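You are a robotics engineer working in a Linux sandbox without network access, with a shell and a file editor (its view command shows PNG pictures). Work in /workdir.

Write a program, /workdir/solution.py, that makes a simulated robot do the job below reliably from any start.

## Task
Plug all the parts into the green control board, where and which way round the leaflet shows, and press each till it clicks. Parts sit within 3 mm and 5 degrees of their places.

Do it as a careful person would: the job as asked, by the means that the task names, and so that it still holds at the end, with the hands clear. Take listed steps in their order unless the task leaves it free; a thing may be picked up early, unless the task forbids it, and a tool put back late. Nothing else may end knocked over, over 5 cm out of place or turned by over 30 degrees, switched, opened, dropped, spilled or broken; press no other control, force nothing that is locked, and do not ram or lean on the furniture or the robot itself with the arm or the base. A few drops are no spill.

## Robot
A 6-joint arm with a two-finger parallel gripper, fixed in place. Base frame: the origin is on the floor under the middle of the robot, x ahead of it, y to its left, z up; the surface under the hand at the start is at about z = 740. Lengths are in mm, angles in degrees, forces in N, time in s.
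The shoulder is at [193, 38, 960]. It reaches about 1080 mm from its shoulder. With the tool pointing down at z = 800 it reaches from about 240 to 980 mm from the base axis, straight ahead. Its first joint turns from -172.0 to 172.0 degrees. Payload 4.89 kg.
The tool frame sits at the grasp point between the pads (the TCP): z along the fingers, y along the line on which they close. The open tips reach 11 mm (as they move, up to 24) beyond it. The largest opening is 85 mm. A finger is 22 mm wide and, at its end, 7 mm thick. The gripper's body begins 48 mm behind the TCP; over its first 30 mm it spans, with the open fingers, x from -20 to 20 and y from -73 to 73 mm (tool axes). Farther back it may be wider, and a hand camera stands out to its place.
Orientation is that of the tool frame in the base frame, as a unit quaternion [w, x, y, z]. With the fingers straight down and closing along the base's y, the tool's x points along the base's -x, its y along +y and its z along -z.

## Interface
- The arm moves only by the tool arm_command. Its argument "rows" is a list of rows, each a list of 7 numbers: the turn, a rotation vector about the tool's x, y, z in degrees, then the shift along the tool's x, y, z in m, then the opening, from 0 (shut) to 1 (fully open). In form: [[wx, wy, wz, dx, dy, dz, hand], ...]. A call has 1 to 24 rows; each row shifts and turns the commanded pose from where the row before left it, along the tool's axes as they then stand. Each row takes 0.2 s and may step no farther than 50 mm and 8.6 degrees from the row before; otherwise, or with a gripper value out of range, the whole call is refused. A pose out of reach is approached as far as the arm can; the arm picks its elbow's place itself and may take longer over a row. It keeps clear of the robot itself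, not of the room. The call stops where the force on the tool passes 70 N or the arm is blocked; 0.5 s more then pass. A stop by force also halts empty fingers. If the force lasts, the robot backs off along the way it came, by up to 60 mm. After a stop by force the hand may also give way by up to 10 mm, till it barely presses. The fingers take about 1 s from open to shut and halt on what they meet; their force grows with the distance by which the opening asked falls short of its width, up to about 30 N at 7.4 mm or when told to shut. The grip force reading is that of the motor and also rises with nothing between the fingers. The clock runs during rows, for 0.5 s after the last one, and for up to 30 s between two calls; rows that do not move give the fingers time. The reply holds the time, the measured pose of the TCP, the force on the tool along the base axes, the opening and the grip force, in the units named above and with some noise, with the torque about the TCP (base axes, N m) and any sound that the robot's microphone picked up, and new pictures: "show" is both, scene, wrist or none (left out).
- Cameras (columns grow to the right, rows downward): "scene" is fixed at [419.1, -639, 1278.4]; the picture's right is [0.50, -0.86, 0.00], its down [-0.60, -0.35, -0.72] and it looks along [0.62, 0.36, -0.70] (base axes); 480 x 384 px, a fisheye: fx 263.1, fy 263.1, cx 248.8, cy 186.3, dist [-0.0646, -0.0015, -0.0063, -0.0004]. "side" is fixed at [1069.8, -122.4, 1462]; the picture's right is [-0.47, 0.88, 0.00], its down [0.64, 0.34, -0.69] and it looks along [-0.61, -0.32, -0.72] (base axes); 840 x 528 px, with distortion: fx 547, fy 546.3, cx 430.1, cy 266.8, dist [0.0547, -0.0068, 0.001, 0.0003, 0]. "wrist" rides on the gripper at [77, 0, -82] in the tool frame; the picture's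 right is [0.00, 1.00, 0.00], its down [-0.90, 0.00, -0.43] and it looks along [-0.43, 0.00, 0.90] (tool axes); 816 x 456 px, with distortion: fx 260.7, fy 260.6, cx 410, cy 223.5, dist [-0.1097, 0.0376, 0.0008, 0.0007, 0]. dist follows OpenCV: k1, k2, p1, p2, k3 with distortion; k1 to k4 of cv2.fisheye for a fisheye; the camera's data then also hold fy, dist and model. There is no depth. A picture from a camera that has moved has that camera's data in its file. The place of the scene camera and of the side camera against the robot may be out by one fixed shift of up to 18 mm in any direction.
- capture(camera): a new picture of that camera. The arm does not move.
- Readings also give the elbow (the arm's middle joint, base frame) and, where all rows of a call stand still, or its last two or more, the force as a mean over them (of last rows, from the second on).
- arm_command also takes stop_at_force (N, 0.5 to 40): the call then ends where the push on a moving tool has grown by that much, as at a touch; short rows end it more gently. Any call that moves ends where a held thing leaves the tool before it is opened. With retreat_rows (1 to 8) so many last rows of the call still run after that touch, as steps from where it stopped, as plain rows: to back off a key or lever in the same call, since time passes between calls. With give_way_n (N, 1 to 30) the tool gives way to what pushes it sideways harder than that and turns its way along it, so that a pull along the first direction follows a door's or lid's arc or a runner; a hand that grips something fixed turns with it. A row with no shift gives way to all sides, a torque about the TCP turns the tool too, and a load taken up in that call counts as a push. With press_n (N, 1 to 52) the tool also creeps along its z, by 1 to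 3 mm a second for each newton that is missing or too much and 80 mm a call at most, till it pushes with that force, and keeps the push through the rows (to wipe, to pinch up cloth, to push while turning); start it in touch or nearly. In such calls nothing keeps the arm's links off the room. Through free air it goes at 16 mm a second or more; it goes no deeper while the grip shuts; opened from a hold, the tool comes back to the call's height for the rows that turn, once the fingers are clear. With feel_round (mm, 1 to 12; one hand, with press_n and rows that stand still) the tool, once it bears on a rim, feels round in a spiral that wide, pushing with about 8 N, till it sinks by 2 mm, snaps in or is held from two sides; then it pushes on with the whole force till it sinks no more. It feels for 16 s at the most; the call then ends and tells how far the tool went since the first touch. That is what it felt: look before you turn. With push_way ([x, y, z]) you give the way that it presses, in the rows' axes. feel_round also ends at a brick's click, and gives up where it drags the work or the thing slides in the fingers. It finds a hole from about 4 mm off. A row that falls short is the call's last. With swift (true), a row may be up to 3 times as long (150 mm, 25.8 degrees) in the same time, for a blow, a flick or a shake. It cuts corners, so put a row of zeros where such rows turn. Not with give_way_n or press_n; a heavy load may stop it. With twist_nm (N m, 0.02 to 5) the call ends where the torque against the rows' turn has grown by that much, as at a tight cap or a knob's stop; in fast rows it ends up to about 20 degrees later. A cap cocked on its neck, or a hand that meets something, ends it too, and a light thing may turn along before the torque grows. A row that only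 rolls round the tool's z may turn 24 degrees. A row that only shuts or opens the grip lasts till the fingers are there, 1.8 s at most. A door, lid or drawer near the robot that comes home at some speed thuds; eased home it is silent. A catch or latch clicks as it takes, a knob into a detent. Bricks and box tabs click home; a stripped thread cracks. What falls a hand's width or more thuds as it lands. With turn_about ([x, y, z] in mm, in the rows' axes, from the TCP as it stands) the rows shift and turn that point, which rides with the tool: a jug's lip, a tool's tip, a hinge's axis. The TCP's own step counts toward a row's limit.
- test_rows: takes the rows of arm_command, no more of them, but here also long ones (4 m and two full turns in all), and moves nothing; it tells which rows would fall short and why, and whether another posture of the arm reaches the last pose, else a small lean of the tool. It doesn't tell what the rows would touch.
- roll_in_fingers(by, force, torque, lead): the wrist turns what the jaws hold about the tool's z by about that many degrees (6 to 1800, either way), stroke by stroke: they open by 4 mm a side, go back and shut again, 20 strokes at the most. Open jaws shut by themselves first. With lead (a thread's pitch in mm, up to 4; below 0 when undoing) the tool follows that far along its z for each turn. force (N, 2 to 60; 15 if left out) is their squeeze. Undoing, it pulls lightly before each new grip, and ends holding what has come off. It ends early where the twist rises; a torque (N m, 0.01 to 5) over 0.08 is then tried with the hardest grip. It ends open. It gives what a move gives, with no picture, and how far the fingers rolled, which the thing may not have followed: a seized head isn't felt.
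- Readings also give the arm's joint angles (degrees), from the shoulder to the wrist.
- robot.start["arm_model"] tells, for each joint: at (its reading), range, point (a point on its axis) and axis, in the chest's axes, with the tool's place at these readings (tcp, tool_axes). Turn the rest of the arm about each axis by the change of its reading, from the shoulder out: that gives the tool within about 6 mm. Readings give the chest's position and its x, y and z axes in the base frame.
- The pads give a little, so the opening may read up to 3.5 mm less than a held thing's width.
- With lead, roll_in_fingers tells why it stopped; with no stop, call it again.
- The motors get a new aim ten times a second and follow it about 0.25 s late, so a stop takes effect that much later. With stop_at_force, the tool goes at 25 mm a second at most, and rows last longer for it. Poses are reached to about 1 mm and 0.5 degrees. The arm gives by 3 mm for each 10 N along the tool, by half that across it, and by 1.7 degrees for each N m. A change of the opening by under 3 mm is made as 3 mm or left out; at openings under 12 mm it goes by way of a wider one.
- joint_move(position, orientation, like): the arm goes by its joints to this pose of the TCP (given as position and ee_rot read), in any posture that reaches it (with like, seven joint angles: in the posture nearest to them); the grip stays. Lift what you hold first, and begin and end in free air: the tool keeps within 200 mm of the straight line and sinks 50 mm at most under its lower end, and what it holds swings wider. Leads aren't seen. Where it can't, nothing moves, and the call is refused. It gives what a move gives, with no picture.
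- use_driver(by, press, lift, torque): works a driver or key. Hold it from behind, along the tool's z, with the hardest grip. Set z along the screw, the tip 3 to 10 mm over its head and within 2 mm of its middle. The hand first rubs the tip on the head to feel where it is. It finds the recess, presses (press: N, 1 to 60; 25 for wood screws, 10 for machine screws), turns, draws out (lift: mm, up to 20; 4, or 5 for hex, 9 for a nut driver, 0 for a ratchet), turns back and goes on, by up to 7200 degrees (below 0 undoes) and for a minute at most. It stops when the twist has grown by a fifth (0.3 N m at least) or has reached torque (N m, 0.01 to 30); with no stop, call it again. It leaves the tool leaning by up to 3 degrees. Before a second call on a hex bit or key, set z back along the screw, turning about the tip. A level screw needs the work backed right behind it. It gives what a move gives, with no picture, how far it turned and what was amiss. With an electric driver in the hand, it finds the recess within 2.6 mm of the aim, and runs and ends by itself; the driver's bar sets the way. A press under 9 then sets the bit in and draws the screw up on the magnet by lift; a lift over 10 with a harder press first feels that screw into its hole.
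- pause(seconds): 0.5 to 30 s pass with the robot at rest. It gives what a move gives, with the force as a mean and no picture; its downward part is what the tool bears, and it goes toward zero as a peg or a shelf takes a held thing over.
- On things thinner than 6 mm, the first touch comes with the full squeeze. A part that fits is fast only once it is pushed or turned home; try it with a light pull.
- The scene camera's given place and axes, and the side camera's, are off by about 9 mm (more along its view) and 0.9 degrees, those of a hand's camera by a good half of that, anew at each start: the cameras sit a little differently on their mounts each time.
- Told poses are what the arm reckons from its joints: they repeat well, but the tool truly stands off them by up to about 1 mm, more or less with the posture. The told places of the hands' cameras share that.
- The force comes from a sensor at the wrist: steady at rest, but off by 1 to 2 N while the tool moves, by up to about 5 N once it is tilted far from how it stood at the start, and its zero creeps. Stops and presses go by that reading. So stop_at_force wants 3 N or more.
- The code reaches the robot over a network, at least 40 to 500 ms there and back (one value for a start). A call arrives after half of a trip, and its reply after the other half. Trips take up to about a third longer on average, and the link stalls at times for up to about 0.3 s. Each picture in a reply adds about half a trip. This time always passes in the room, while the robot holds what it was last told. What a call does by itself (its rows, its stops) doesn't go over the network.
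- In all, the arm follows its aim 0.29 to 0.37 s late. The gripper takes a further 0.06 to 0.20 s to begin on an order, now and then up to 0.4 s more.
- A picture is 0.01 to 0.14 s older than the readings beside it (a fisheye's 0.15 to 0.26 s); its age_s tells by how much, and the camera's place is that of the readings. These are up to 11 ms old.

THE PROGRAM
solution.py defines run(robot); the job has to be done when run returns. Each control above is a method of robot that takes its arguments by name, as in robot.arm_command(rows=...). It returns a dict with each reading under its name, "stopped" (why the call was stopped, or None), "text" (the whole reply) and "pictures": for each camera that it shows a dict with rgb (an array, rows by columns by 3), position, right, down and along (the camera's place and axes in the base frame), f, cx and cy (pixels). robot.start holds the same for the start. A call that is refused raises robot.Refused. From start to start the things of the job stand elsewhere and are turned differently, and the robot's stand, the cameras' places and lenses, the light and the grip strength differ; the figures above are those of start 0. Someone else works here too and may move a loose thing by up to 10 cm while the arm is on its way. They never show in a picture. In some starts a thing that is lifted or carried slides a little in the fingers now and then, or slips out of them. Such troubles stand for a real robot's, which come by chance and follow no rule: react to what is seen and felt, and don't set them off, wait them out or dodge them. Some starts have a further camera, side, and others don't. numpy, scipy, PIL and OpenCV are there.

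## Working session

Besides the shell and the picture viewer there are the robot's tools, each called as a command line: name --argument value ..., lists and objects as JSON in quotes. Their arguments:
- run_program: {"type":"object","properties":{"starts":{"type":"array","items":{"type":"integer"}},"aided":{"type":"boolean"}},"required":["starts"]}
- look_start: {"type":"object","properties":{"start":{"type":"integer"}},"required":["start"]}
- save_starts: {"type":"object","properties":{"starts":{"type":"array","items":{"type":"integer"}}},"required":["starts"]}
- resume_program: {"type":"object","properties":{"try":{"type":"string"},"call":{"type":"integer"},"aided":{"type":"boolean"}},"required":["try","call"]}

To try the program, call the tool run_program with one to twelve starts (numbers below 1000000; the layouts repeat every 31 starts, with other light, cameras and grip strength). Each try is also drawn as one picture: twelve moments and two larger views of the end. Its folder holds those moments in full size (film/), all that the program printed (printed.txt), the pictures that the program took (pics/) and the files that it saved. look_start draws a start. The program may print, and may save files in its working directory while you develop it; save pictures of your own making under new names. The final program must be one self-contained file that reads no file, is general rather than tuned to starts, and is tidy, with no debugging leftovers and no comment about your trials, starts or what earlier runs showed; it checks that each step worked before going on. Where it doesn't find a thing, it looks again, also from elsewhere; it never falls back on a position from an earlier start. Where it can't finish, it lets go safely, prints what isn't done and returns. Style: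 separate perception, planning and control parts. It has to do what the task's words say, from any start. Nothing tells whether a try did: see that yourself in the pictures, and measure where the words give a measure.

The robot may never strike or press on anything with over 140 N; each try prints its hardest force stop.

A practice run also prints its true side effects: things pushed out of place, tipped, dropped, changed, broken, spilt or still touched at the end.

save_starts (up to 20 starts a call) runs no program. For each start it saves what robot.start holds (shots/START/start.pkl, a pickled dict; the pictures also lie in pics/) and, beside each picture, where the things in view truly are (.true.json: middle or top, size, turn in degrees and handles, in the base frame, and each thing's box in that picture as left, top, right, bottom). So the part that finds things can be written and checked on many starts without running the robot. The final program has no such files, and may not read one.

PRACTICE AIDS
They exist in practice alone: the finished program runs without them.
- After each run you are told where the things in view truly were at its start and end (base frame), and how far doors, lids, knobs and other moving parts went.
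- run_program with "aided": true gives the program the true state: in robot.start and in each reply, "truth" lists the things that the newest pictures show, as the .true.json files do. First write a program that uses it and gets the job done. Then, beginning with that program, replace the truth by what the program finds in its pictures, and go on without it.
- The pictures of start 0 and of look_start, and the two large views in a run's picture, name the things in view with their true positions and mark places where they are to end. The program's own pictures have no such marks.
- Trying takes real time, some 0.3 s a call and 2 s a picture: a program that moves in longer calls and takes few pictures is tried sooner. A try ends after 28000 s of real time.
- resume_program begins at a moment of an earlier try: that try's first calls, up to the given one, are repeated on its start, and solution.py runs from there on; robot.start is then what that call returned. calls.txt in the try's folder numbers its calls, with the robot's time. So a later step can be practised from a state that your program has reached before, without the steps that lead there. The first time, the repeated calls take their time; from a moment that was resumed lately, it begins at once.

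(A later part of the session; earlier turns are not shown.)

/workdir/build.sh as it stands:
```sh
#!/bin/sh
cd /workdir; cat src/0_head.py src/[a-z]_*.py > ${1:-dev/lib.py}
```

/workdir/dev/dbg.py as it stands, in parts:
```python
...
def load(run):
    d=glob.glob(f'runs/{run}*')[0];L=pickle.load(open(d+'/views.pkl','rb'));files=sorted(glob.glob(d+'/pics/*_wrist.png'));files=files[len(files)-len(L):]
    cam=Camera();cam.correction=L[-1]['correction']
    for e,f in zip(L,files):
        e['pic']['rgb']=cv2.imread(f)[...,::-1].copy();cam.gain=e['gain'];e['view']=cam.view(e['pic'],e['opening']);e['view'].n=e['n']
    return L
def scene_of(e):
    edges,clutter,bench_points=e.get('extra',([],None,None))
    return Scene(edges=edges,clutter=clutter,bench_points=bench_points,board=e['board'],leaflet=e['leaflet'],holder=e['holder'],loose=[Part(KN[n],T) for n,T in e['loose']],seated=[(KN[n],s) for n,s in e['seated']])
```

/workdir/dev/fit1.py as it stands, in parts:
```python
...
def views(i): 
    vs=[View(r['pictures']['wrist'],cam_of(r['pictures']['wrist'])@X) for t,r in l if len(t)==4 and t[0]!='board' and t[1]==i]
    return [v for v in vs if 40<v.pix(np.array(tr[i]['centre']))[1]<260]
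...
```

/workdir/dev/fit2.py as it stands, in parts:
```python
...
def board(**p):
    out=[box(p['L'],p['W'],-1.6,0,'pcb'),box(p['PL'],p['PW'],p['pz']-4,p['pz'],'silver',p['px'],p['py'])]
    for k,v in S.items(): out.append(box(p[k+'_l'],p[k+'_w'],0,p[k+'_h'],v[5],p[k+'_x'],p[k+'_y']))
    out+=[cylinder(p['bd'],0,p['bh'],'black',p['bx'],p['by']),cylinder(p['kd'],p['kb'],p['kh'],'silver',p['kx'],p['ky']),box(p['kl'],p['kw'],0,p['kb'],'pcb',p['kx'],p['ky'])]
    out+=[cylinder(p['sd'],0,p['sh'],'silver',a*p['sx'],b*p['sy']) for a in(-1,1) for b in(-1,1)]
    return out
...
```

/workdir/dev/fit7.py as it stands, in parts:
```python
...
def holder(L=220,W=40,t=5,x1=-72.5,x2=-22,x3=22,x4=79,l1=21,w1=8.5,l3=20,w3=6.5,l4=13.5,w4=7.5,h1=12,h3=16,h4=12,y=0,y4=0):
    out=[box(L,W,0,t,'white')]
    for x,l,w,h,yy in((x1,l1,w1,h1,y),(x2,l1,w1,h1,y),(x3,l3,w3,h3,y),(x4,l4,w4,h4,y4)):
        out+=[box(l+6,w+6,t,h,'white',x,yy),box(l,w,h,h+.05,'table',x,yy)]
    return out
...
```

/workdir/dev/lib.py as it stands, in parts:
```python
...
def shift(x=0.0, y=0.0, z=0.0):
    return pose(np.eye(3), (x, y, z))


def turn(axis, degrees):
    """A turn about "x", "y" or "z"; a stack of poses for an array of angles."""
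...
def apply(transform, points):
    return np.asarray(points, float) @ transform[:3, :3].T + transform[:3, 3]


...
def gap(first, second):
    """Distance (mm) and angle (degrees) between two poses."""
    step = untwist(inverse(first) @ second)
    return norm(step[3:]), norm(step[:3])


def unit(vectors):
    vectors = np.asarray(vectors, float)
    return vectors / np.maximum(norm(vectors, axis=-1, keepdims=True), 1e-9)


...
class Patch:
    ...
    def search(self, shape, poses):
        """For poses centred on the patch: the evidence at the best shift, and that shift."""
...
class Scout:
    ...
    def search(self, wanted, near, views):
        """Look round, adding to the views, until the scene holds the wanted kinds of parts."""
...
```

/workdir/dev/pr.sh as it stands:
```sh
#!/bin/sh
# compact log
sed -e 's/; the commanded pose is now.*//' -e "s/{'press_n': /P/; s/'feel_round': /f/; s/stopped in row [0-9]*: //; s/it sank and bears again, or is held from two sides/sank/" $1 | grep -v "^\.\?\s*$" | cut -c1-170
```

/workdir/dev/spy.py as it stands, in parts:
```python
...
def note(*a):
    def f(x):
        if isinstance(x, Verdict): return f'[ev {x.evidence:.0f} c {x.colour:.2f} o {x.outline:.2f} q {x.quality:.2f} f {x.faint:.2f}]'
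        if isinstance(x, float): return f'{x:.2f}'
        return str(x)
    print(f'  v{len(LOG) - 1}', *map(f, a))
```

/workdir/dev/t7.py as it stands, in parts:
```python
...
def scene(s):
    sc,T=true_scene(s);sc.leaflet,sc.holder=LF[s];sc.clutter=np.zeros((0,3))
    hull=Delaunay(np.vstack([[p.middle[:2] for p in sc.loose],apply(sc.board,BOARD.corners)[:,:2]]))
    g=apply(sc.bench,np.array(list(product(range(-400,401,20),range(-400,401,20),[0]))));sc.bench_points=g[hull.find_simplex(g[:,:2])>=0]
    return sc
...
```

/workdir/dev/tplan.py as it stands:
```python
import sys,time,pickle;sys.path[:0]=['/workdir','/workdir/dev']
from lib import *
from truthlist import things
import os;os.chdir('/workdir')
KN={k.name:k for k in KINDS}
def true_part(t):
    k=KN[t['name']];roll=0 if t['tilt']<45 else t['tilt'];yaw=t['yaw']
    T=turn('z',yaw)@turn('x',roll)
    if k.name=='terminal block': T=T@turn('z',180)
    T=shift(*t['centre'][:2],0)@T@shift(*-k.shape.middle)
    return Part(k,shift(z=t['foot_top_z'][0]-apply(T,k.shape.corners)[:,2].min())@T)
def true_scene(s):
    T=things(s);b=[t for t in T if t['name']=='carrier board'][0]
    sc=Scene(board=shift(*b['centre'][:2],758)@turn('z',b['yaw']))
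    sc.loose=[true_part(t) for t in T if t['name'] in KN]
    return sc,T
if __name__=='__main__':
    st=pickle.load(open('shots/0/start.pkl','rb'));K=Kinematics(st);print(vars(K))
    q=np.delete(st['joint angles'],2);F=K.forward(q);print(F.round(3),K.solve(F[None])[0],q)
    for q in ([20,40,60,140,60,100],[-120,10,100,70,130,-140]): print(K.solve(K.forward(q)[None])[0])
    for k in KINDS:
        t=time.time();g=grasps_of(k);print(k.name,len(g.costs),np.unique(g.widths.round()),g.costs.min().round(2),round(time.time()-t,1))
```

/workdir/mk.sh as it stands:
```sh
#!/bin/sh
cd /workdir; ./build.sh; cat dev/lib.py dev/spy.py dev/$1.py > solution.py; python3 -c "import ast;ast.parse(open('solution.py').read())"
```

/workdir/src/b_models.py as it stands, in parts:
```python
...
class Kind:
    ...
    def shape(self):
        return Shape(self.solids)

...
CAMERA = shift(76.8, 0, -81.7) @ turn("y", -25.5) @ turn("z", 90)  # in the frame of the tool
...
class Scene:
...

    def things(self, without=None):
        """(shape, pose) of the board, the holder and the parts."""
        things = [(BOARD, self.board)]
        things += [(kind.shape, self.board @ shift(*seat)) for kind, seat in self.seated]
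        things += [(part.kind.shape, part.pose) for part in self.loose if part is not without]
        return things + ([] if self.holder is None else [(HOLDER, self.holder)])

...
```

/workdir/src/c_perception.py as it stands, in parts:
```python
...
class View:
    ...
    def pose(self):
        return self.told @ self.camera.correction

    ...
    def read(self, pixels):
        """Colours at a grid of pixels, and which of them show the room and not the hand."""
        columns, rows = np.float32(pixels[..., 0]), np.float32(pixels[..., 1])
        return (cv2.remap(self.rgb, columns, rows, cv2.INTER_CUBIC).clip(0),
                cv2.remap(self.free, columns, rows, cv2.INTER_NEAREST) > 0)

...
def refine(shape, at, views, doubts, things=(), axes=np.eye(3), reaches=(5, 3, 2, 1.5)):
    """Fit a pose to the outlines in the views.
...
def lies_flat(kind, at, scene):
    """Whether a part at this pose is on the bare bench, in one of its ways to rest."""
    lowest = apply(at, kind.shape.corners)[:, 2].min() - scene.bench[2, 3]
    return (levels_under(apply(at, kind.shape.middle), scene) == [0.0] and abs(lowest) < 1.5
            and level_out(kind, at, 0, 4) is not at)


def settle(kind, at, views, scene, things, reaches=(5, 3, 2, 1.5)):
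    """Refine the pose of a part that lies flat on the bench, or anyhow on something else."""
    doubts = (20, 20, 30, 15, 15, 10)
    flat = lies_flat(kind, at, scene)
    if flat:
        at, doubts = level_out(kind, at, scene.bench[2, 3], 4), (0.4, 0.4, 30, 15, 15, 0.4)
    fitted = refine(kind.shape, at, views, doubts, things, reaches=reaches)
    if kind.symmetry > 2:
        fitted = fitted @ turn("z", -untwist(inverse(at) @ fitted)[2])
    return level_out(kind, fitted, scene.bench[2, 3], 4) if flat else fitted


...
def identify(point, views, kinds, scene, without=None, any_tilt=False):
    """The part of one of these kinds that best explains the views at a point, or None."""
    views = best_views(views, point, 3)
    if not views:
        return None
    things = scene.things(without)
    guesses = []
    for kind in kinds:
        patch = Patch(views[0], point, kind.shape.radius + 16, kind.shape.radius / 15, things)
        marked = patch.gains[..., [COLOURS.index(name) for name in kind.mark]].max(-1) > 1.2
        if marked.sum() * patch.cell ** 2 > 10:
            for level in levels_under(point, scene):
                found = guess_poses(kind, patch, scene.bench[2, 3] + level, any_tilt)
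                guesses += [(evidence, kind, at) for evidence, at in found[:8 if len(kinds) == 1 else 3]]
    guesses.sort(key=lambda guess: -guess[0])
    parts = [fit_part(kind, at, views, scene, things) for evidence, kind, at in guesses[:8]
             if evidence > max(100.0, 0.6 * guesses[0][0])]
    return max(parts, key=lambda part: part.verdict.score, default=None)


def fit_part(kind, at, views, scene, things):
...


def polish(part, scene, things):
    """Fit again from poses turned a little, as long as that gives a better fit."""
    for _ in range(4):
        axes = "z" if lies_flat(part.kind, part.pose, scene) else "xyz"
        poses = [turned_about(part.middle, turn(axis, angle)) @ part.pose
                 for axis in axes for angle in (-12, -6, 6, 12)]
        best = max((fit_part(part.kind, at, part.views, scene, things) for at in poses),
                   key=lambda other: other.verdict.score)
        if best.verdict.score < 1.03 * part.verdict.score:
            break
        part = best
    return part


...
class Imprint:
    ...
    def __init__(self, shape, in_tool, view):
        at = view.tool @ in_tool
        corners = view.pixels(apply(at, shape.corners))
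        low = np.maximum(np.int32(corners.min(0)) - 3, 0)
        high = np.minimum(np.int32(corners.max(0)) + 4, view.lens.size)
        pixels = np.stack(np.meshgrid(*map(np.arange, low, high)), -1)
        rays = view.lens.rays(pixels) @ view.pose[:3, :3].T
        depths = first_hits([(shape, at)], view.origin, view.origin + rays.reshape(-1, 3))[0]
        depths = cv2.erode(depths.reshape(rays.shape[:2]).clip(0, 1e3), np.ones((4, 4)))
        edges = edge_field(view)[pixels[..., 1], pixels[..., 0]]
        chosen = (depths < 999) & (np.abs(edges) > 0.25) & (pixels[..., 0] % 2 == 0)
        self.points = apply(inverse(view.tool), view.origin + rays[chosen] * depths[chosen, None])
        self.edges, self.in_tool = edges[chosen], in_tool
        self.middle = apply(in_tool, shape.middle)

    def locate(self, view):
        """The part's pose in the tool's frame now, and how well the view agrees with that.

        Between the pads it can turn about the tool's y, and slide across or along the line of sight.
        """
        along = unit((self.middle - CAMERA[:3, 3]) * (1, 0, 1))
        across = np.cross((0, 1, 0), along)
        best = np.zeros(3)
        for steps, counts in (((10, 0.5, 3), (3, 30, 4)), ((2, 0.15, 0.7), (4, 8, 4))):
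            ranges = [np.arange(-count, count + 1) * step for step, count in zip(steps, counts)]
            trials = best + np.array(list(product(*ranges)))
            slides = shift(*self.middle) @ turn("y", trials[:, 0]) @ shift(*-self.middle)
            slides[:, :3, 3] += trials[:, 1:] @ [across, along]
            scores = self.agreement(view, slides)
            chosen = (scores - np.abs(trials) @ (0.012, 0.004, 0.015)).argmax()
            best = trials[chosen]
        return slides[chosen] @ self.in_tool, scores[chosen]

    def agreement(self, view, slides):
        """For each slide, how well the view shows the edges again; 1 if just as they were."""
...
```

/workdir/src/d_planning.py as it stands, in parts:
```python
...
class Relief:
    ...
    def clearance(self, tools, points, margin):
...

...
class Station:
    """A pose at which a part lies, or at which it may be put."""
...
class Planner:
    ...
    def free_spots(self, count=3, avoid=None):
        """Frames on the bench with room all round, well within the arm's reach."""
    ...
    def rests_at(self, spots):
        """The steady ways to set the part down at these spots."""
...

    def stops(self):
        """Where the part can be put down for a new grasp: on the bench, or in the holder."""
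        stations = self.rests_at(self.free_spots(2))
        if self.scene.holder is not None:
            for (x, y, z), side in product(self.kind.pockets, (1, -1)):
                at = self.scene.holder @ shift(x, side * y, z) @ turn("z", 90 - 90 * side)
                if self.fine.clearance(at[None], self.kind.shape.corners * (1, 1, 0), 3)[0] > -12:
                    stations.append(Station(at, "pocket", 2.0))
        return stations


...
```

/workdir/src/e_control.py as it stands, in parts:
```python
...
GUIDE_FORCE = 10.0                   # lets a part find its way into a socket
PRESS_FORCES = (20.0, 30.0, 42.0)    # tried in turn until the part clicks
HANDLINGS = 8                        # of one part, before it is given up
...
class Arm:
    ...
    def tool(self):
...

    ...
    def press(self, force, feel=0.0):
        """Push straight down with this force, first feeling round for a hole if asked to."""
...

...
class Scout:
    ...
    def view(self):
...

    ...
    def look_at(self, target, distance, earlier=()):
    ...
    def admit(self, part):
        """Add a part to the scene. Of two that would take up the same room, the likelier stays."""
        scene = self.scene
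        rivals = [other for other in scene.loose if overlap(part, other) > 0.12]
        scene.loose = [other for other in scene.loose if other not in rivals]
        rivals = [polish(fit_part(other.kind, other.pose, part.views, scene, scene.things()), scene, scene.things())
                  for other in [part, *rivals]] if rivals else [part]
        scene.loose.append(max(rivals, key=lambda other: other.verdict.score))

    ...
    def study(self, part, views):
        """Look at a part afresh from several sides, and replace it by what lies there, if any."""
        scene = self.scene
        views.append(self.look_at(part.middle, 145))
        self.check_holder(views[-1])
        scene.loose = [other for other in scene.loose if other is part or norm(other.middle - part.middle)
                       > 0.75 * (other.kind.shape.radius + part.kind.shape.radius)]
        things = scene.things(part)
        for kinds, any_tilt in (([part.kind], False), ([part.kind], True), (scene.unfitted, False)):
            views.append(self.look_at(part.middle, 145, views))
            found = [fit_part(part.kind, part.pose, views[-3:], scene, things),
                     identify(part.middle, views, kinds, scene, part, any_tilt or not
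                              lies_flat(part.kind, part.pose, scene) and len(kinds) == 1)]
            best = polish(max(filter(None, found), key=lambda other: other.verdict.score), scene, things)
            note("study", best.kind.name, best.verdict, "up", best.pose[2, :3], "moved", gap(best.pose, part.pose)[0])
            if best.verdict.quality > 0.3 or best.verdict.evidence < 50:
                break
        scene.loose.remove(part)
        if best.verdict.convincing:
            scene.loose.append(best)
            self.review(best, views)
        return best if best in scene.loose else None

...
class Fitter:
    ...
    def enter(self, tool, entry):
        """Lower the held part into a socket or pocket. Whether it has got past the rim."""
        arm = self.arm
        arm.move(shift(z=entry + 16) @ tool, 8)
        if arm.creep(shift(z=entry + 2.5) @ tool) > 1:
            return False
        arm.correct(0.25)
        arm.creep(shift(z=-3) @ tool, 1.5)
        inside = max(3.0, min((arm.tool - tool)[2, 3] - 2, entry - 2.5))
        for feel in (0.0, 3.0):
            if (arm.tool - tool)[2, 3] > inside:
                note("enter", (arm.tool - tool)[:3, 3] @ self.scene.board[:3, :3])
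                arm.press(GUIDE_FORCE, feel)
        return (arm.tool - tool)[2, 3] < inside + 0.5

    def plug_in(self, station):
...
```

```bash
cd /workdir; for r in runs/01[2-5]*; do echo "## $r"; grep "in hand\|TRUE-held\|^==\| plan \|grip " $r/printed.txt | awk '/TRUE-held/{t=$0; next} /in hand/{print t " || " $0; next} {print}' | grep -v "^==\| plan \|grip " | python3 -c "
import sys,re
for l in sys.stdin:
    m=re.search(r'd\(tool\) \[([^\]]*)\]',l)
    if not m: continue
    d=[float(x) for x in m.group(1).split()]
    h=re.search(r'in hand (\S+) \[([^\]]*)\]',l)
    s=[float(x) for x in h.group(2).split()] if h else [0,0,0]
    if max(abs(d[0]),abs(d[2]))>1.3 or max(map(abs,s))>0.5: print(re.sub(r'\s+',' ',l)[:200])
"; done
```

```text
## runs/012_start0
 v32 TRUE-held d(tool) [-0.26 0.77 1.31] tilt 0 vs 0.1 yaw -172.0 vs -172.6 || v32 in hand [-0.02 -0.18 0.02] [-0.37 0.1 -0.28] [ev 28 c 0.34 o 0.28 q 0.10 h 0.0] 
 v45 TRUE-held d(tool) [ 0.37 -0.16 1.49] tilt 91 vs 90.1 yaw -60.0 vs -59.5 || v45 in hand [-0.02 -2.12 0.02] [-0. -0.09 -0.32] [ev 745 c 0.54 o 0.60 q 0.32 h 0.0] 
 v85 TRUE-held d(tool) [-4.31 -0.6 -6.22] tilt 90 vs 90.0 yaw 94.0 vs -87.9 || v85 in hand [ 0.04 0.88 -0.09] [-0.41 -0.01 -0.43] [ev 673 c 0.60 o 0.53 q 0.32 h 0.0] 
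 v86 TRUE-held d(tool) [-3.59 0.32 -5.98] tilt 178 vs 0.1 yaw -174.0 vs 6.0 || v86 in hand [-0.01 0.56 0.04] [-0.2 0.03 -0.21] [ev 119 c 0.15 o 0.54 q 0.08 h 0.0] 
 v92 TRUE-held d(tool) [ 0.52 -0.26 1.58] tilt 0 vs 0.2 yaw 103.0 vs 102.6 || v92 in hand [-0.01 0.42 0.09] [ 0.31 -0.12 0.05] [ev 1836 c 0.45 o 0.86 q 0.39 h 0.0] 
 v100 TRUE-held d(tool) [-0.37 0.23 1.41] tilt 0 vs 0.3 yaw -2.0 vs 6.4 || v100 in hand [-0.01 -0.87 0.02] [-0.38 -0.07 -0.11] [ev 455 c 0.82 o 0.78 q 0.64 h 0.0] 
 v107 TRUE-held d(tool) [1.54 0.12 1.39] tilt 1 vs 0.2 yaw -173.0 vs -173.6 || v107 in hand [-0.04 -1.12 0.07] [-0.21 0.1 0.47] [ev -91 c 0.02 o 0.62 q 0.01 h 0.0] 
## runs/012_start3
## runs/012_start5
## runs/012_start8
 v46 TRUE-held d(tool) [ 0.34 -0.9 -1.38] tilt 1 vs 0.2 yaw 175.0 vs 175.5 || v46 in hand [ 0.05 -2.13 -0.01] [-0.71 0.09 -0.33] [ev 489 c 0.59 o 0.42 q 0.25 h 0.0] 
 v52 TRUE-held d(tool) [ 0.4 -0.57 -1.53] tilt 90 vs 90.0 yaw 169.0 vs -11.2 || v52 in hand [ 0. -0.16 -0. ] [-0.16 0.02 -0.1 ] [ev 316 c 0.16 o 0.57 q 0.09 h 0.0] 
 v53 TRUE-held d(tool) [ 0.18 0.67 -1.6 ] tilt 0 vs 0.2 yaw -4.0 vs 175.4 || v53 in hand [ 0. 0.7 -0.02] [-0.22 -0.18 -0.26] [ev 448 c 0.35 o 0.68 q 0.24 h 0.0] 
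 v59 TRUE-held d(tool) [-0.49 0.21 -1.61] tilt 90 vs 90.0 yaw -113.0 vs 67.0 || v59 in hand [-0.01 0.33 -0. ] [-0.17 -0.06 -0.09] [ev 139 c 0.08 o 0.56 q 0.05 h 0.0] 
 v60 TRUE-held d(tool) [ 1.09 -0.8 -2.39] tilt 0 vs 0.2 yaw -4.0 vs 175.6 || v60 in hand [-0.01 0.28 -0.01] [-0.26 -0.07 -0.21] [ev 861 c 0.52 o 0.75 q 0.39 h 0.0] 
 v66 TRUE-held d(tool) [ 1.35 -0.35 -0.77] tilt 90 vs 90.0 yaw 69.0 vs -111.5 || v66 in hand [ 0.01 0.1 -0.01] [ 0.08 -0.06 0.04] [ev 665 c 0.32 o 0.55 q 0.18 h 0.0] 
 v67 TRUE-held d(tool) [ 1.41 1.35 -1.44] tilt 0 vs 0.2 yaw -4.0 vs 175.8 || v67 in hand [-0.01 0.17 0.03] [ 0.11 -0.01 0.18] [ev 628 c 0.32 o 0.89 q 0.29 h 0.0] 
 v73 TRUE-held d(tool) [-0.91 1.59 -1.72] tilt 90 vs 89.9 yaw -119.0 vs 60.1 || v73 in hand [-0. 0.04 0.01] [ 0.15 -0. 0.12] [ev -4 c 0.04 o 0.44 q 0.02 h 0.0] 
 v74 TRUE-held d(tool) [ 0.07 -0.6 -1.56] tilt 0 vs 0.2 yaw -4.0 vs 175.7 || v74 in hand [ 0.01 1.38 -0.03] [-0.12 0. 0.03] [ev 105 c 0.42 o 0.74 q 0.31 h 0.0] 
 v93 TRUE-held d(tool) [-0.28 1.02 -1.97] tilt 90 vs 90.0 yaw -133.0 vs -133.1 || v93 in hand [-0.05 7.92 0.13] [ 2.54 -0.06 2.42] [ev 49 c 0.70 o 0.72 q 0.50 h 0.0] 
## runs/013_start0
 v26 TRUE-held d(tool) [-0.18 0.1 1.5 ] tilt 0 vs 0.1 yaw -173.0 vs -172.9 || v26 in hand 0.00 [0. 0. 0.] 0.8205682 down [0. 0. 1.] 
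## runs/013_start3
 v17 TRUE-held d(tool) [-0.14 0.34 2.81] tilt 1 vs 0.2 yaw -90.0 vs -89.8 || v17 in hand 0.00 [0.68 0. 1.36] 0.56694394 down [0.08 0. 1. ] 
## runs/013_start5
 v28 TRUE-held d(tool) [ 2.34 0.18 -0.16] tilt 0 vs 0.1 yaw -179.0 vs -178.8 || v28 in hand 0.00 [0. 0. 0.] 0.6358414 down [-0.01 -0. 1. ] 
 v51 TRUE-held d(tool) [1.37 0.58 0.34] tilt 90 vs 90.5 yaw -151.0 vs -150.0 || v51 in hand 0.00 [0. 0. 0.] 0.64222515 down [0.1 0. 0.99] 
## runs/013_start8
 v27 TRUE-held d(tool) [ 0.36 0.38 -1.46] tilt 1 vs 0.3 yaw 176.0 vs 176.0 || v27 in hand 0.00 [0. 0. 0.] 0.790196 down [-0. 0. 1.] 
 v32 TRUE-held d(tool) [ 1.16 -0.52 -1.32] tilt 1 vs 0.2 yaw 176.0 vs 175.8 || v32 in hand 0.00 [0. 0. 0.] 0.82032645 down [-0. -0. 1.] 
 v42 TRUE-held d(tool) [ 0.29 -0.83 -1.37] tilt 1 vs 0.2 yaw 176.0 vs 175.8 || v42 in hand 0.00 [0. 0. 0.] 0.6196464 down [-0.17 -0. 0.99] 
 v47 TRUE-held d(tool) [ 0.39 -0.72 -2.7 ] tilt 0 vs 0.2 yaw -4.0 vs 175.5 || v47 in hand 0.00 [0. 0. 0.] 0.67643124 down [-0.71 -0. 0.71] 
 v57 TRUE-held d(tool) [ 0.12 -0.14 -1.98] tilt 1 vs 0.2 yaw -4.0 vs 175.8 || v57 in hand 0.00 [0. 0. 0.] 0.5862248 down [-0.65 0. 0.76] 
 v62 TRUE-held d(tool) [ 0.03 0.78 -1.82] tilt 1 vs 0.3 yaw -4.0 vs -4.3 || v62 in hand 0.00 [0. 0. 0.] 0.8464939 down [ 0.42 -0. 0.91] 
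 v67 TRUE-held d(tool) [ 0.89 1.24 -1.68] tilt 90 vs 90.1 yaw 151.0 vs 150.0 || v67 in hand 0.00 [0. 0. 0.] 0.6839124 down [-0.08 0. 1. ] 
 v77 TRUE-held d(tool) [-0.2 0.63 -1.49] tilt 0 vs 0.5 yaw 176.0 vs 175.3 || v77 in hand 0.00 [0. 0. 0.] 0.87500256 down [0.07 0.01 1. ] 
 v84 TRUE-held d(tool) [-0.8 1.45 -1.59] tilt 1 vs 0.1 yaw 141.0 vs 67.1 || v84 in hand 0.00 [0. 0. 0.] 0.7574243 down [0.08 0. 1. ] 
## runs/014_start0
## runs/014_start1
 v27 TRUE-held d(tool) [-0.47 0.95 0.94] tilt 1 vs 0.1 yaw -179.0 vs -178.9 || v27 in hand 0.00 [0.69 0. 0.5 ] 0.78629977 down [0. 0. 1.] 
 v48 TRUE-held d(tool) [-0.16 -0.29 1.94] tilt 1 vs 0.3 yaw 1.0 vs 1.1 || v48 in hand 0.00 [1.21 0. 0.89] 0.7644658 down [0.63 0. 0.77] 
 v58 TRUE-held d(tool) [ 2.08 -0.23 2.28] tilt 2 vs 0.2 yaw 1.0 vs 1.4 || v58 in hand 2.00 [2.16 0. 1.54] 0.76220167 down [0.57 0. 0.82] 
 v68 TRUE-held d(tool) [-1.39 0.2 1.2 ] tilt 2 vs 0.4 yaw 2.0 vs 1.4 || v68 in hand 0.00 [0.4 0. 0.3] 0.72364515 down [0.7 0.01 0.71] 
 v91 TRUE-held d(tool) [ 0.27 -0.6 -1.31] tilt 90 vs 89.7 yaw -150.0 vs -149.9 || v91 in hand 0.00 [0. 0. 0.] 0.7259784 down [-0.77 0. 0.64] 
## runs/014_start3
## runs/014_start5
 v36 TRUE-held d(tool) [ 2.08 0.38 -0.73] tilt 1 vs 0.4 yaw -179.0 vs -179.4 || v36 in hand 0.00 [0. 0. 0.] 0.94686365 down [0.01 0.01 1. ] 
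 v41 TRUE-held d(tool) [ 0.02 0.06 -1.32] tilt 1 vs 0.4 yaw -180.0 vs -179.7 || v41 in hand 0.00 [0. 0. 0.] 0.7209068 down [0.01 0. 1. ] 
 v46 TRUE-held d(tool) [ 0.39 -0.61 2.21] tilt 92 vs 90.3 yaw -30.0 vs -30.2 || v46 in hand 0.00 [0.53 0. 3.36] 0.81177557 down [-0. 0. 1.] 
 v51 TRUE-held d(tool) [ 1.47 -0.23 -2.52] tilt 1 vs 0.3 yaw 120.0 vs 120.1 || v51 in hand 0.00 [0. 0. 0.] 0.73547953 down [-0.91 -0.01 0.42] 
 v56 TRUE-held d(tool) [ 1.92 -0.69 0.64] tilt 0 vs 0.2 yaw -179.0 vs -179.4 || v56 in hand 0.00 [1.32 0. 0.99] 0.7516288 down [0.01 0. 1. ] 
 v63 TRUE-held d(tool) [ 0.49 -0.53 -2.69] tilt 1 vs 0.5 yaw 0.0 vs 0.6 || v63 in hand 0.00 [0. 0. 0.] 0.80283576 down [ 0.65 -0.01 0.76] 
## runs/015_start0
 v71 TRUE-held d(tool) [ 0.21 -0.31 1.45] tilt 1 vs 0.1 yaw 47.0 vs 6.8 || v71 in hand 0.00 [0. 0. 0.] 0.5225148 down [-0. 0. 1.] 
## runs/015_start10
 v71 TRUE-held d(tool) [-1.55 0.41 -1.34] tilt 8 vs 0.3 yaw 73.0 vs 73.5 || v71 in hand 0.00 [-1.18 0. -0.92] 0.65020835 down [ 0.57 -0. 0.82] 
 v72 TRUE-held d(tool) [-1.54 0.67 -1.98] tilt 15 vs 0.2 yaw 73.0 vs 72.7 || v72 in hand 0.00 [-1.18 0. -0.92] 0.5436194 down [0.58 0. 0.82] 
 v73 TRUE-held d(tool) [-2.76 0.49 -0.83] tilt 60 vs 90.0 yaw 29.0 vs 29.9 || v73 in hand 0.00 [-2.6 0. 0.89] 0.6541632 down [-0.82 0. 0.58] 
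## runs/015_start3
 v27 TRUE-held d(tool) [ 0.35 -0.47 1.46] tilt 0 vs 0.1 yaw -90.0 vs -89.8 || v27 in hand 0.00 [0.67 0. 0.52] 0.8303469 down [-0.01 -0. 1. ] 
 v87 TRUE-held d(tool) [-0.43 0.61 -1.34] tilt 1 vs 0.4 yaw -90.0 vs -89.3 || v87 in hand 0.00 [0. 0. 0.] 0.67543644 down [-0. 0.01 1. ] 
## runs/015_start5
 v21 TRUE-held d(tool) [ 1.48 0.16 -0.66] tilt 0 vs 0.1 yaw -179.0 vs -179.2 || v21 in hand 0.00 [0. 0. 0.] 0.6183755 down [-0. 0. 1.] 
 v46 TRUE-held d(tool) [ 2.03 -0.13 0.11] tilt 0 vs 0.2 yaw -179.0 vs -179.0 || v46 in hand 0.00 [0. 0. 0.] 0.6818167 down [0. 0. 1.] 
 v51 TRUE-held d(tool) [ 1.66 -0.27 -0.02] tilt 90 vs 89.9 yaw -59.0 vs 120.4 || v51 in hand 0.00 [0. 0. 0.] 0.56777817 down [0.01 0. 1. ] 
 v76 TRUE-held d(tool) [ 0.01 0.01 -1.64] tilt 0 vs 0.3 yaw 1.0 vs 1.0 || v76 in hand 0.00 [0. 0. 0.] 0.53468305 down [0.58 0. 0.82] 
 v91 TRUE-held d(tool) [-0.5 0.79 0.12] tilt 3 vs 0.1 yaw -178.0 vs -179.2 || v91 in hand 0.00 [0.91 0. 0.78] 0.86324656 down [0.42 0. 0.91] 
 v96 TRUE-held d(tool) [ 1.6 0.36 -0.36] tilt 0 vs 0.1 yaw 104.0 vs 91.2 || v96 in hand 0.00 [0. 0. 0.] 0.34801295 down [0. 0. 1.] 
```

```bash
cd /workdir; python3 - <<'EOF'
import re
def sub(path, old, new):
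    s=open(path).read(); assert s.count(old)==1,(path,old,s.count(old)); open(path,'w').write(s.replace(old,new))
sub('src/b_models.py','''    def things(self, without=None):
''','''    def pockets(self, kind):
        """The poses in which a part of this kind can stand in the holder."""
        return [self.holder @ shift(x, side * y, z) @ turn("z", 90 - 90 * side)
                for (x, y, z), side in product(kind.pockets, (1, -1)) if self.holder is not None]

    def is_pocketed(self, kind, at):
        return any(np.less(gap(at, pocket), (3.5, 12)).all() for pocket in self.pockets(kind))

    def things(self, without=None):
''')
sub('src/d_planning.py','''        stations = self.rests_at(self.free_spots(2))
        if self.scene.holder is not None:
            for (x, y, z), side in product(self.kind.pockets, (1, -1)):
                at = self.scene.holder @ shift(x, side * y, z) @ turn("z", 90 - 90 * side)
                if self.fine.clearance(at[None], self.kind.shape.corners * (1, 1, 0), 3)[0] > -12:
                    stations.append(Station(at, "pocket", 2.0))
        return stations
''','''        foot = self.kind.shape.corners * (1, 1, 0)
        return self.rests_at(self.free_spots(2)) + [
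            Station(at, "pocket", 2.0) for at in self.scene.pockets(self.kind)
            if self.fine.clearance(at[None], foot, 3)[0] > -12]
''')
sub('src/c_perception.py','''    """Refine the pose of a part that lies flat on the bench, or anyhow on something else."""
    doubts = (20, 20, 30, 15, 15, 10)
    flat = lies_flat(kind, at, scene)
''','''    """Refine the pose of a part: in the holder, flat on the bench, or anyhow on something else."""
    if scene.is_pocketed(kind, at):
        return refine(kind.shape, at, views, (5, 2, 3, 1, 1, 0.5), things, at[:3, :3], reaches)
    doubts = (20, 20, 30, 15, 15, 10)
    flat = lies_flat(kind, at, scene)
''')
sub('src/c_perception.py','''        self.middle = apply(in_tool, shape.middle)

''','''        self.middle, self.up = apply(in_tool, shape.middle), view.tool[2, :3]

''')
sub('src/c_perception.py','''        Between the pads it can turn about the tool's y, and slide across or along the line of sight.
        """
        along = unit((self.middle - CAMERA[:3, 3]) * (1, 0, 1))
        across = np.cross((0, 1, 0), along)
''','''        Between the pads it can turn about the tool's y, and slide across or along the line of
        sight. Where the view leaves a doubt, the slide is taken to be downward.
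        """
        along = unit((self.middle - CAMERA[:3, 3]) * (1, 0, 1))
        across = np.cross((0, 1, 0), along)
        up = unit((self.up + view.tool[2, :3]) * (1, 0, 1))
''')
sub('src/c_perception.py','''            slides[:, :3, 3] += trials[:, 1:] @ [across, along]
            scores = self.agreement(view, slides)
            chosen = (scores - np.abs(trials) @ (0.012, 0.004, 0.015)).argmax()
''','''            moves = trials[:, 1:] @ [across, along]
            slides[:, :3, 3] += moves
            scores = self.agreement(view, slides)
            oddness = 0.012 * np.hypot(0.4 * moves @ up, norm(np.cross(moves, up), axis=1))
            chosen = (scores - oddness - 0.012 * np.abs(trials[:, 0])).argmax()
''')
sub('src/e_control.py','PRESS_FORCES = (20.0, 30.0, 42.0)    #','PRESS_FORCES = (20.0, 32.0)          #')
sub('src/e_control.py','''        inside = max(3.0, min((arm.tool - tool)[2, 3] - 2, entry - 2.5))
        for feel in (0.0, 3.0):
            if (arm.tool - tool)[2, 3] > inside:
                note("enter", (arm.tool - tool)[:3, 3] @ self.scene.board[:3, :3])
                arm.press(GUIDE_FORCE, feel)
        return (arm.tool - tool)[2, 3] < inside + 0.5
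''','''        inside = max(3.0, (arm.tool - tool)[2, 3] - 0.9)
        for feel in (0.0, 3.0):
            if (arm.tool - tool)[2, 3] > inside:
                note("enter", (arm.tool - tool)[:3, 3] @ self.scene.board[:3, :3])
                arm.press(GUIDE_FORCE, feel)
        return (arm.tool - tool)[2, 3] < max(3.5, inside)
''')
sub('src/e_control.py','''            views.append(self.look_at(part.middle, 145, views))
            found = [fit_part(part.kind, part.pose, views[-3:], scene, things),
                     identify(part.middle, views, kinds, scene, part, any_tilt or not
                              lies_flat(part.kind, part.pose, scene) and len(kinds) == 1)]
            best = polish(max(filter(None, found), key=lambda other: other.verdict.score), scene, things)
            note("study", best.kind.name, best.verdict, "up", best.pose[2, :3], "moved", gap(best.pose, part.pose)[0])
            if best.verdict.quality > 0.3 or best.verdict.evidence < 50:
                break
        scene.loose.remove(part)
        if best.verdict.convincing:
''','''            views.append(self.look_at(part.middle, 145, views))
            best = fit_part(part.kind, part.pose, views[-3:], scene, things)
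            pocketed = scene.is_pocketed(best.kind, best.pose) and best.verdict.outline > 0.55
            if not pocketed:
                any_tilt |= len(kinds) == 1 and not lies_flat(part.kind, part.pose, scene)
                rival = identify(part.middle, views, kinds, scene, part, any_tilt)
                best = polish(likeliest([best, rival]), scene, things)
            note("study", best.kind.name, best.verdict, "up", best.pose[2, :3], "moved", gap(best.pose, part.pose)[0], pocketed)
            if pocketed or best.verdict.quality > 0.3 or best.verdict.evidence < 50:
                break
        scene.loose.remove(part)
        if pocketed or best.verdict.convincing:
''')
sub('src/c_perception.py','''    parts = [fit_part(kind, at, views, scene, things) for evidence, kind, at in guesses[:8]
             if evidence > max(100.0, 0.6 * guesses[0][0])]
    return max(parts, key=lambda part: part.verdict.score, default=None)
''','''    return likeliest(fit_part(kind, at, views, scene, things) for evidence, kind, at in guesses[:8]
                     if evidence > max(100.0, 0.6 * guesses[0][0]))


def likeliest(parts):
    return max(filter(None, parts), key=lambda part: part.verdict.score, default=None)
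''')
sub('src/c_perception.py','''        best = max((fit_part(part.kind, at, part.views, scene, things) for at in poses),
                   key=lambda other: other.verdict.score)
''','''        best = likeliest(fit_part(part.kind, at, part.views, scene, things) for at in poses)
''')
sub('src/e_control.py','scene.loose.append(max(rivals, key=lambda other: other.verdict.score))','scene.loose.append(likeliest(rivals))')
EOF
./build.sh; dev/pr.sh runs/016_start58/printed.txt | grep -n -A70 "== distance" | cut -c1-190
```

```text
160:== distance sensor call 405 t 857.0 loose 3 cpu 127
161-  v77 study distance sensor [ev 3823 c 0.79 o 0.85 q 0.67 f 0.38] up [ 0.  1. -0.] moved 0.20
162-  v77 plan distance sensor pocket [44.99] [0.7] [1.49] lean 25.00 then 64.99 tips 3.03
163-  v78 confirm [-0.    0.4  -0.    0.11  0.   -0.41] [ev 1632 c 0.49 o 0.77 q 0.38 f 0.45]
164-  v78 touch 3.03 None
165-  v78 grip 44.80 44.99 [1.2, 0.7, -1.9] [-0.2   0.1   0.13 -0.18 -0.14 -0.18]
166-  v80 in hand 0.00 [1.88 0.   1.41] 0.82216096 down [-0.91  0.    0.42]
167-  v80 holder [-0.    0.03  0.11  0.42  0.48  0.07]
168-  v82 study distance sensor [ev 283 c 0.73 o 0.49 q 0.36 f 0.36] up [ 0.01 -0.07 -1.  ] moved 29.42
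169-  v82 plan distance sensor bench [44.99] [2.31] [6.11] lean 64.27 then 30.00 tips 11.63
170-  v83 confirm [ 0.17  0.36 -0.21 -0.04  0.02  0.07] [ev -584 c 0.36 o 0.06 q 0.02 f 0.23]
171-distance sensor: the part isn't where it was seen
172-  v85 study distance sensor [ev 393 c 0.73 o 0.76 q 0.55 f 0.53] up [-0.85  0.05  0.53] moved 22.48
173-  v85 plan distance sensor socket [13.84] [1.14] [0.29] lean 8.46 then 50.00 tips 10.86
174-  v86 confirm [-0.45  0.9  -0.12 -1.8  -0.09  0.75] [ev 89 c 0.74 o 0.50 q 0.37 f 0.33]
175-  v86 touch 12.33 None
176-  v86 grip 13.70 13.84 [-0.2, -0.2, -0.8] [-0.15  0.25 -0.03  0.    0.01  0.27]
177-  v88 in hand 0.00 [0. 0. 0.] 0.4434599 down [-0.77  0.01  0.64]
178-  v88 board [0.02 0.51 0.54 0.  ] 1
179-  v88 enter [-0.09  0.16 11.35]
180-   #464 t989.1 P10.0} heard=None went=None F=[-4.0, -3.9, 9.9] w=13.7 :: None
181-  v88 enter [ 0.02  0.35 11.25]
182-   #465 t994.0 P10.0, f3.0} heard=None went=[2.5, -0.7, -5.5] F=[-3.3, -5.2, 3.7] w=13.7 :: sank
183-   #466 t996.0 P20.0} heard=None went=None F=[-4.7, -6.2, 19.4] w=13.7 :: None
184-   #467 t998.2 P30.0} heard=None went=None F=[-3.1, -14.4, 26.7] w=13.7 :: None
185-   #468 t1000.2 P42.0} heard=None went=None F=[-4.6, -19.5, 41.2] w=13.7 :: None
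186-  v88 pressed distance sensor False part in seat frame [ 0.4  -0.13 -0.53  1.3   3.28  0.18]
187-  v89 in hand 0.00 [2.17 0.   1.85] 0.43542662 down [-0.77  0.    0.64]
188-  v89 board [-0.01 -0.33 -0.28  0.  ] 1
189-distance sensor: the part gives way in the fingers
190-  v90 in hand 0.00 [-3.58  0.   -3.05] 0.33606917 down [0. 0. 1.]
191-  v90 set down bench -4.00
192-  v92 study distance sensor [ev 3653 c 0.79 o 0.82 q 0.65 f 0.43] up [ 0.02  1.   -0.02] moved 15.48
193-  v92 plan distance sensor pocket [44.99] [0.78] [1.69] lean 26.05 then 64.99 tips 3.46
194-  v93 confirm [-1.02 -0.24 -1.18  0.16 -0.36 -0.19] [ev 1953 c 0.59 o 0.82 q 0.49 f 0.48]
195-  v93 touch 4.20 None
196-  v93 grip 44.80 44.99 [-1.0, -1.0, 0.8] [-0.1   0.06 -0.33 -0.25  0.12  0.06]
197-  v95 in hand 0.00 [0. 0. 0.] 0.88982654 down [-0.91  0.01  0.42]
198-  v95 holder [ 0.01  0.01 -0.26 -0.2  -0.47 -0.12]
199-  v97 study distance sensor [ev 321 c 0.73 o 0.58 q 0.42 f 0.57] up [-0.05 -0.09 -0.99] moved 22.67
200-  v97 plan distance sensor bench [44.99] [2.28] [6.17] lean 60.23 then 35.00 tips 3.67
201-  v98 confirm [ 0.5   0.34  0.04 -0.05  0.18  0.22] [ev -659 c 0.34 o 0.15 q 0.05 f 0.18]
202-distance sensor: the part isn't where it was seen
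203-  v100 study distance sensor [ev 286 c 0.74 o 0.58 q 0.43 f 0.54] up [-0.06 -0.09 -0.99] moved 6.66
204-  v100 plan distance sensor bench [44.99] [1.99] [5.38] lean 60.44 then 35.00 tips 9.19
205-  v101 confirm [-0.06 -0.39  0.13  0.1   0.01 -0.22] [ev -427 c 0.40 o 0.09 q 0.04 f 0.31]
206-distance sensor: the part isn't where it was seen
207-  v103 study distance sensor [ev 326 c 0.74 o 0.54 q 0.40 f 0.49] up [-0.05  0.08 -1.  ] moved 2.33
208-  v103 plan distance sensor bench [44.99] [1.65] [5.04] lean 35.76 then 50.00 tips 5.68
209-  v104 confirm [ 0.27 -0.12 -0.09 -0.02  0.1  -0.04] [ev -1302 c 0.24 o 0.05 q 0.01 f 0.11]
210-distance sensor: the part isn't where it was seen
211-  v106 study distance sensor [ev 383 c 0.65 o 0.58 q 0.38 f 0.48] up [-0.01 -0.07 -1.  ] moved 5.86
212-  v106 plan distance sensor bench [44.99] [1.58] [4.2] lean 64.13 then 30.00 tips 12.75
213-  v107 confirm [ 0.08 -3.37  0.09  1.25  0.06  0.63] [ev -388 c 0.37 o 0.12 q 0.04 f 0.30]
214-distance sensor: the part isn't where it was seen
215-GAVE UP
216-mem MB 433
217-cpu 181
218-DONE 11
```

```bash
cd /workdir; cat > dev/t14.py <<'EOF'
from dbg import *
L=load('016_start58')
k=KN['distance sensor']
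for first,conf,new in ((80,None,(81,82)),(83,83,(84,85)),(95,None,(96,97)),(98,98,(99,100)),(101,101,(102,103)),(104,104,(105,106))):
    e=L[new[0]];sc=scene_of(e);part=[p for p in sc.loose if p.kind is k][0]
    things=sc.things(part)
    for views in ([L[i]['view'] for i in new],)+(([L[i]['view'] for i in (conf,*new)],) if conf else ()):
        best=fit_part(k,part.pose,views[-3:],sc,things)
        pk=sc.is_pocketed(k,best.pose)
        rival=identify(part.middle,views,[k],sc,part,True)
        b=polish(likeliest([best,rival]),sc,things)
        print(new,len(views),'prior',pk,best.verdict,'\n     best up',b.pose[2,:3],sc.is_pocketed(k,b.pose),b.verdict)
EOF
python3 dev/t14.py 2>&1 | sed 's/np.float64//g' | sed -E 's/([0-9]\.[0-9]{2})[0-9]+/\1/g'
```

```text
(81, 82) 2 prior True Verdict(evidence=(158.45), colour=(0.67), outline=(0.76), faint=(0.65)) 
     best up [ 0.01 -0.07 -1.  ] False Verdict(evidence=(283.43), colour=(0.72), outline=(0.49), faint=(0.36))
(84, 85) 2 prior False Verdict(evidence=(103.73), colour=(0.73), outline=(0.43), faint=(0.29)) 
     best up [-0.85  0.05  0.53] False Verdict(evidence=(393.13), colour=(0.72), outline=(0.75), faint=(0.53))
(84, 85) 3 prior False Verdict(evidence=(91.08), colour=(0.71), outline=(0.48), faint=(0.28)) 
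     best up [-0.08 -0.11 -0.99] False Verdict(evidence=(202.95), colour=(0.71), outline=(0.51), faint=(0.43))
(96, 97) 2 prior True Verdict(evidence=(142.55), colour=(0.65), outline=(0.79), faint=(0.62)) 
     best up [-0.05 -0.09 -0.99] False Verdict(evidence=(320.65), colour=(0.73), outline=(0.57), faint=(0.57))
(99, 100) 2 prior False Verdict(evidence=(234.65), colour=(0.73), outline=(0.51), faint=(0.37)) 
     best up [-0.06 -0.09 -0.99] False Verdict(evidence=(286.00), colour=(0.74), outline=(0.58), faint=(0.53))
(99, 100) 3 prior False Verdict(evidence=(121.69), colour=(0.69), outline=(0.42), faint=(0.39)) 
     best up [-0.06 -0.09 -0.99] False Verdict(evidence=(251.10), colour=(0.72), outline=(0.58), faint=(0.53))
(102, 103) 2 prior False Verdict(evidence=(236.55), colour=(0.73), outline=(0.50), faint=(0.46)) 
     best up [-0.05  0.08 -1.  ] False Verdict(evidence=(326.24), colour=(0.74), outline=(0.53), faint=(0.49))
(102, 103) 3 prior False Verdict(evidence=(208.94), colour=(0.71), outline=(0.54), faint=(0.46)) 
     best up [-0.06 -0.08 -0.99] False Verdict(evidence=(232.41), colour=(0.71), outline=(0.55), faint=(0.47))
(105, 106) 2 prior False Verdict(evidence=(320.63), colour=(0.63), outline=(0.53), faint=(0.44)) 
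     best up [-0.01 -0.07 -1.  ] False Verdict(evidence=(382.80), colour=(0.65), outline=(0.58), faint=(0.48))
(105, 106) 3 prior False Verdict(evidence=(211.69), colour=(0.60), outline=(0.49), faint=(0.36)) 
     best up [-0.33 -0.24 -0.91] False Verdict(evidence=(1366.94), colour=(0.63), outline=(0.22), faint=(0.18))
```

```bash
cd /workdir; python3 - <<'EOF'
def sub(path, old, new):
    s=open(path).read(); assert s.count(old)==1,(path,old,s.count(old)); open(path,'w').write(s.replace(old,new))
sub('src/e_control.py','''            pocketed = scene.is_pocketed(best.kind, best.pose) and best.verdict.outline > 0.55
''','''            pocketed = (scene.is_pocketed(best.kind, best.pose) and best.verdict.outline > 0.45
                        and best.verdict.evidence > 0)
''')
EOF
./mk.sh m_all
```

```text
(no output)
```

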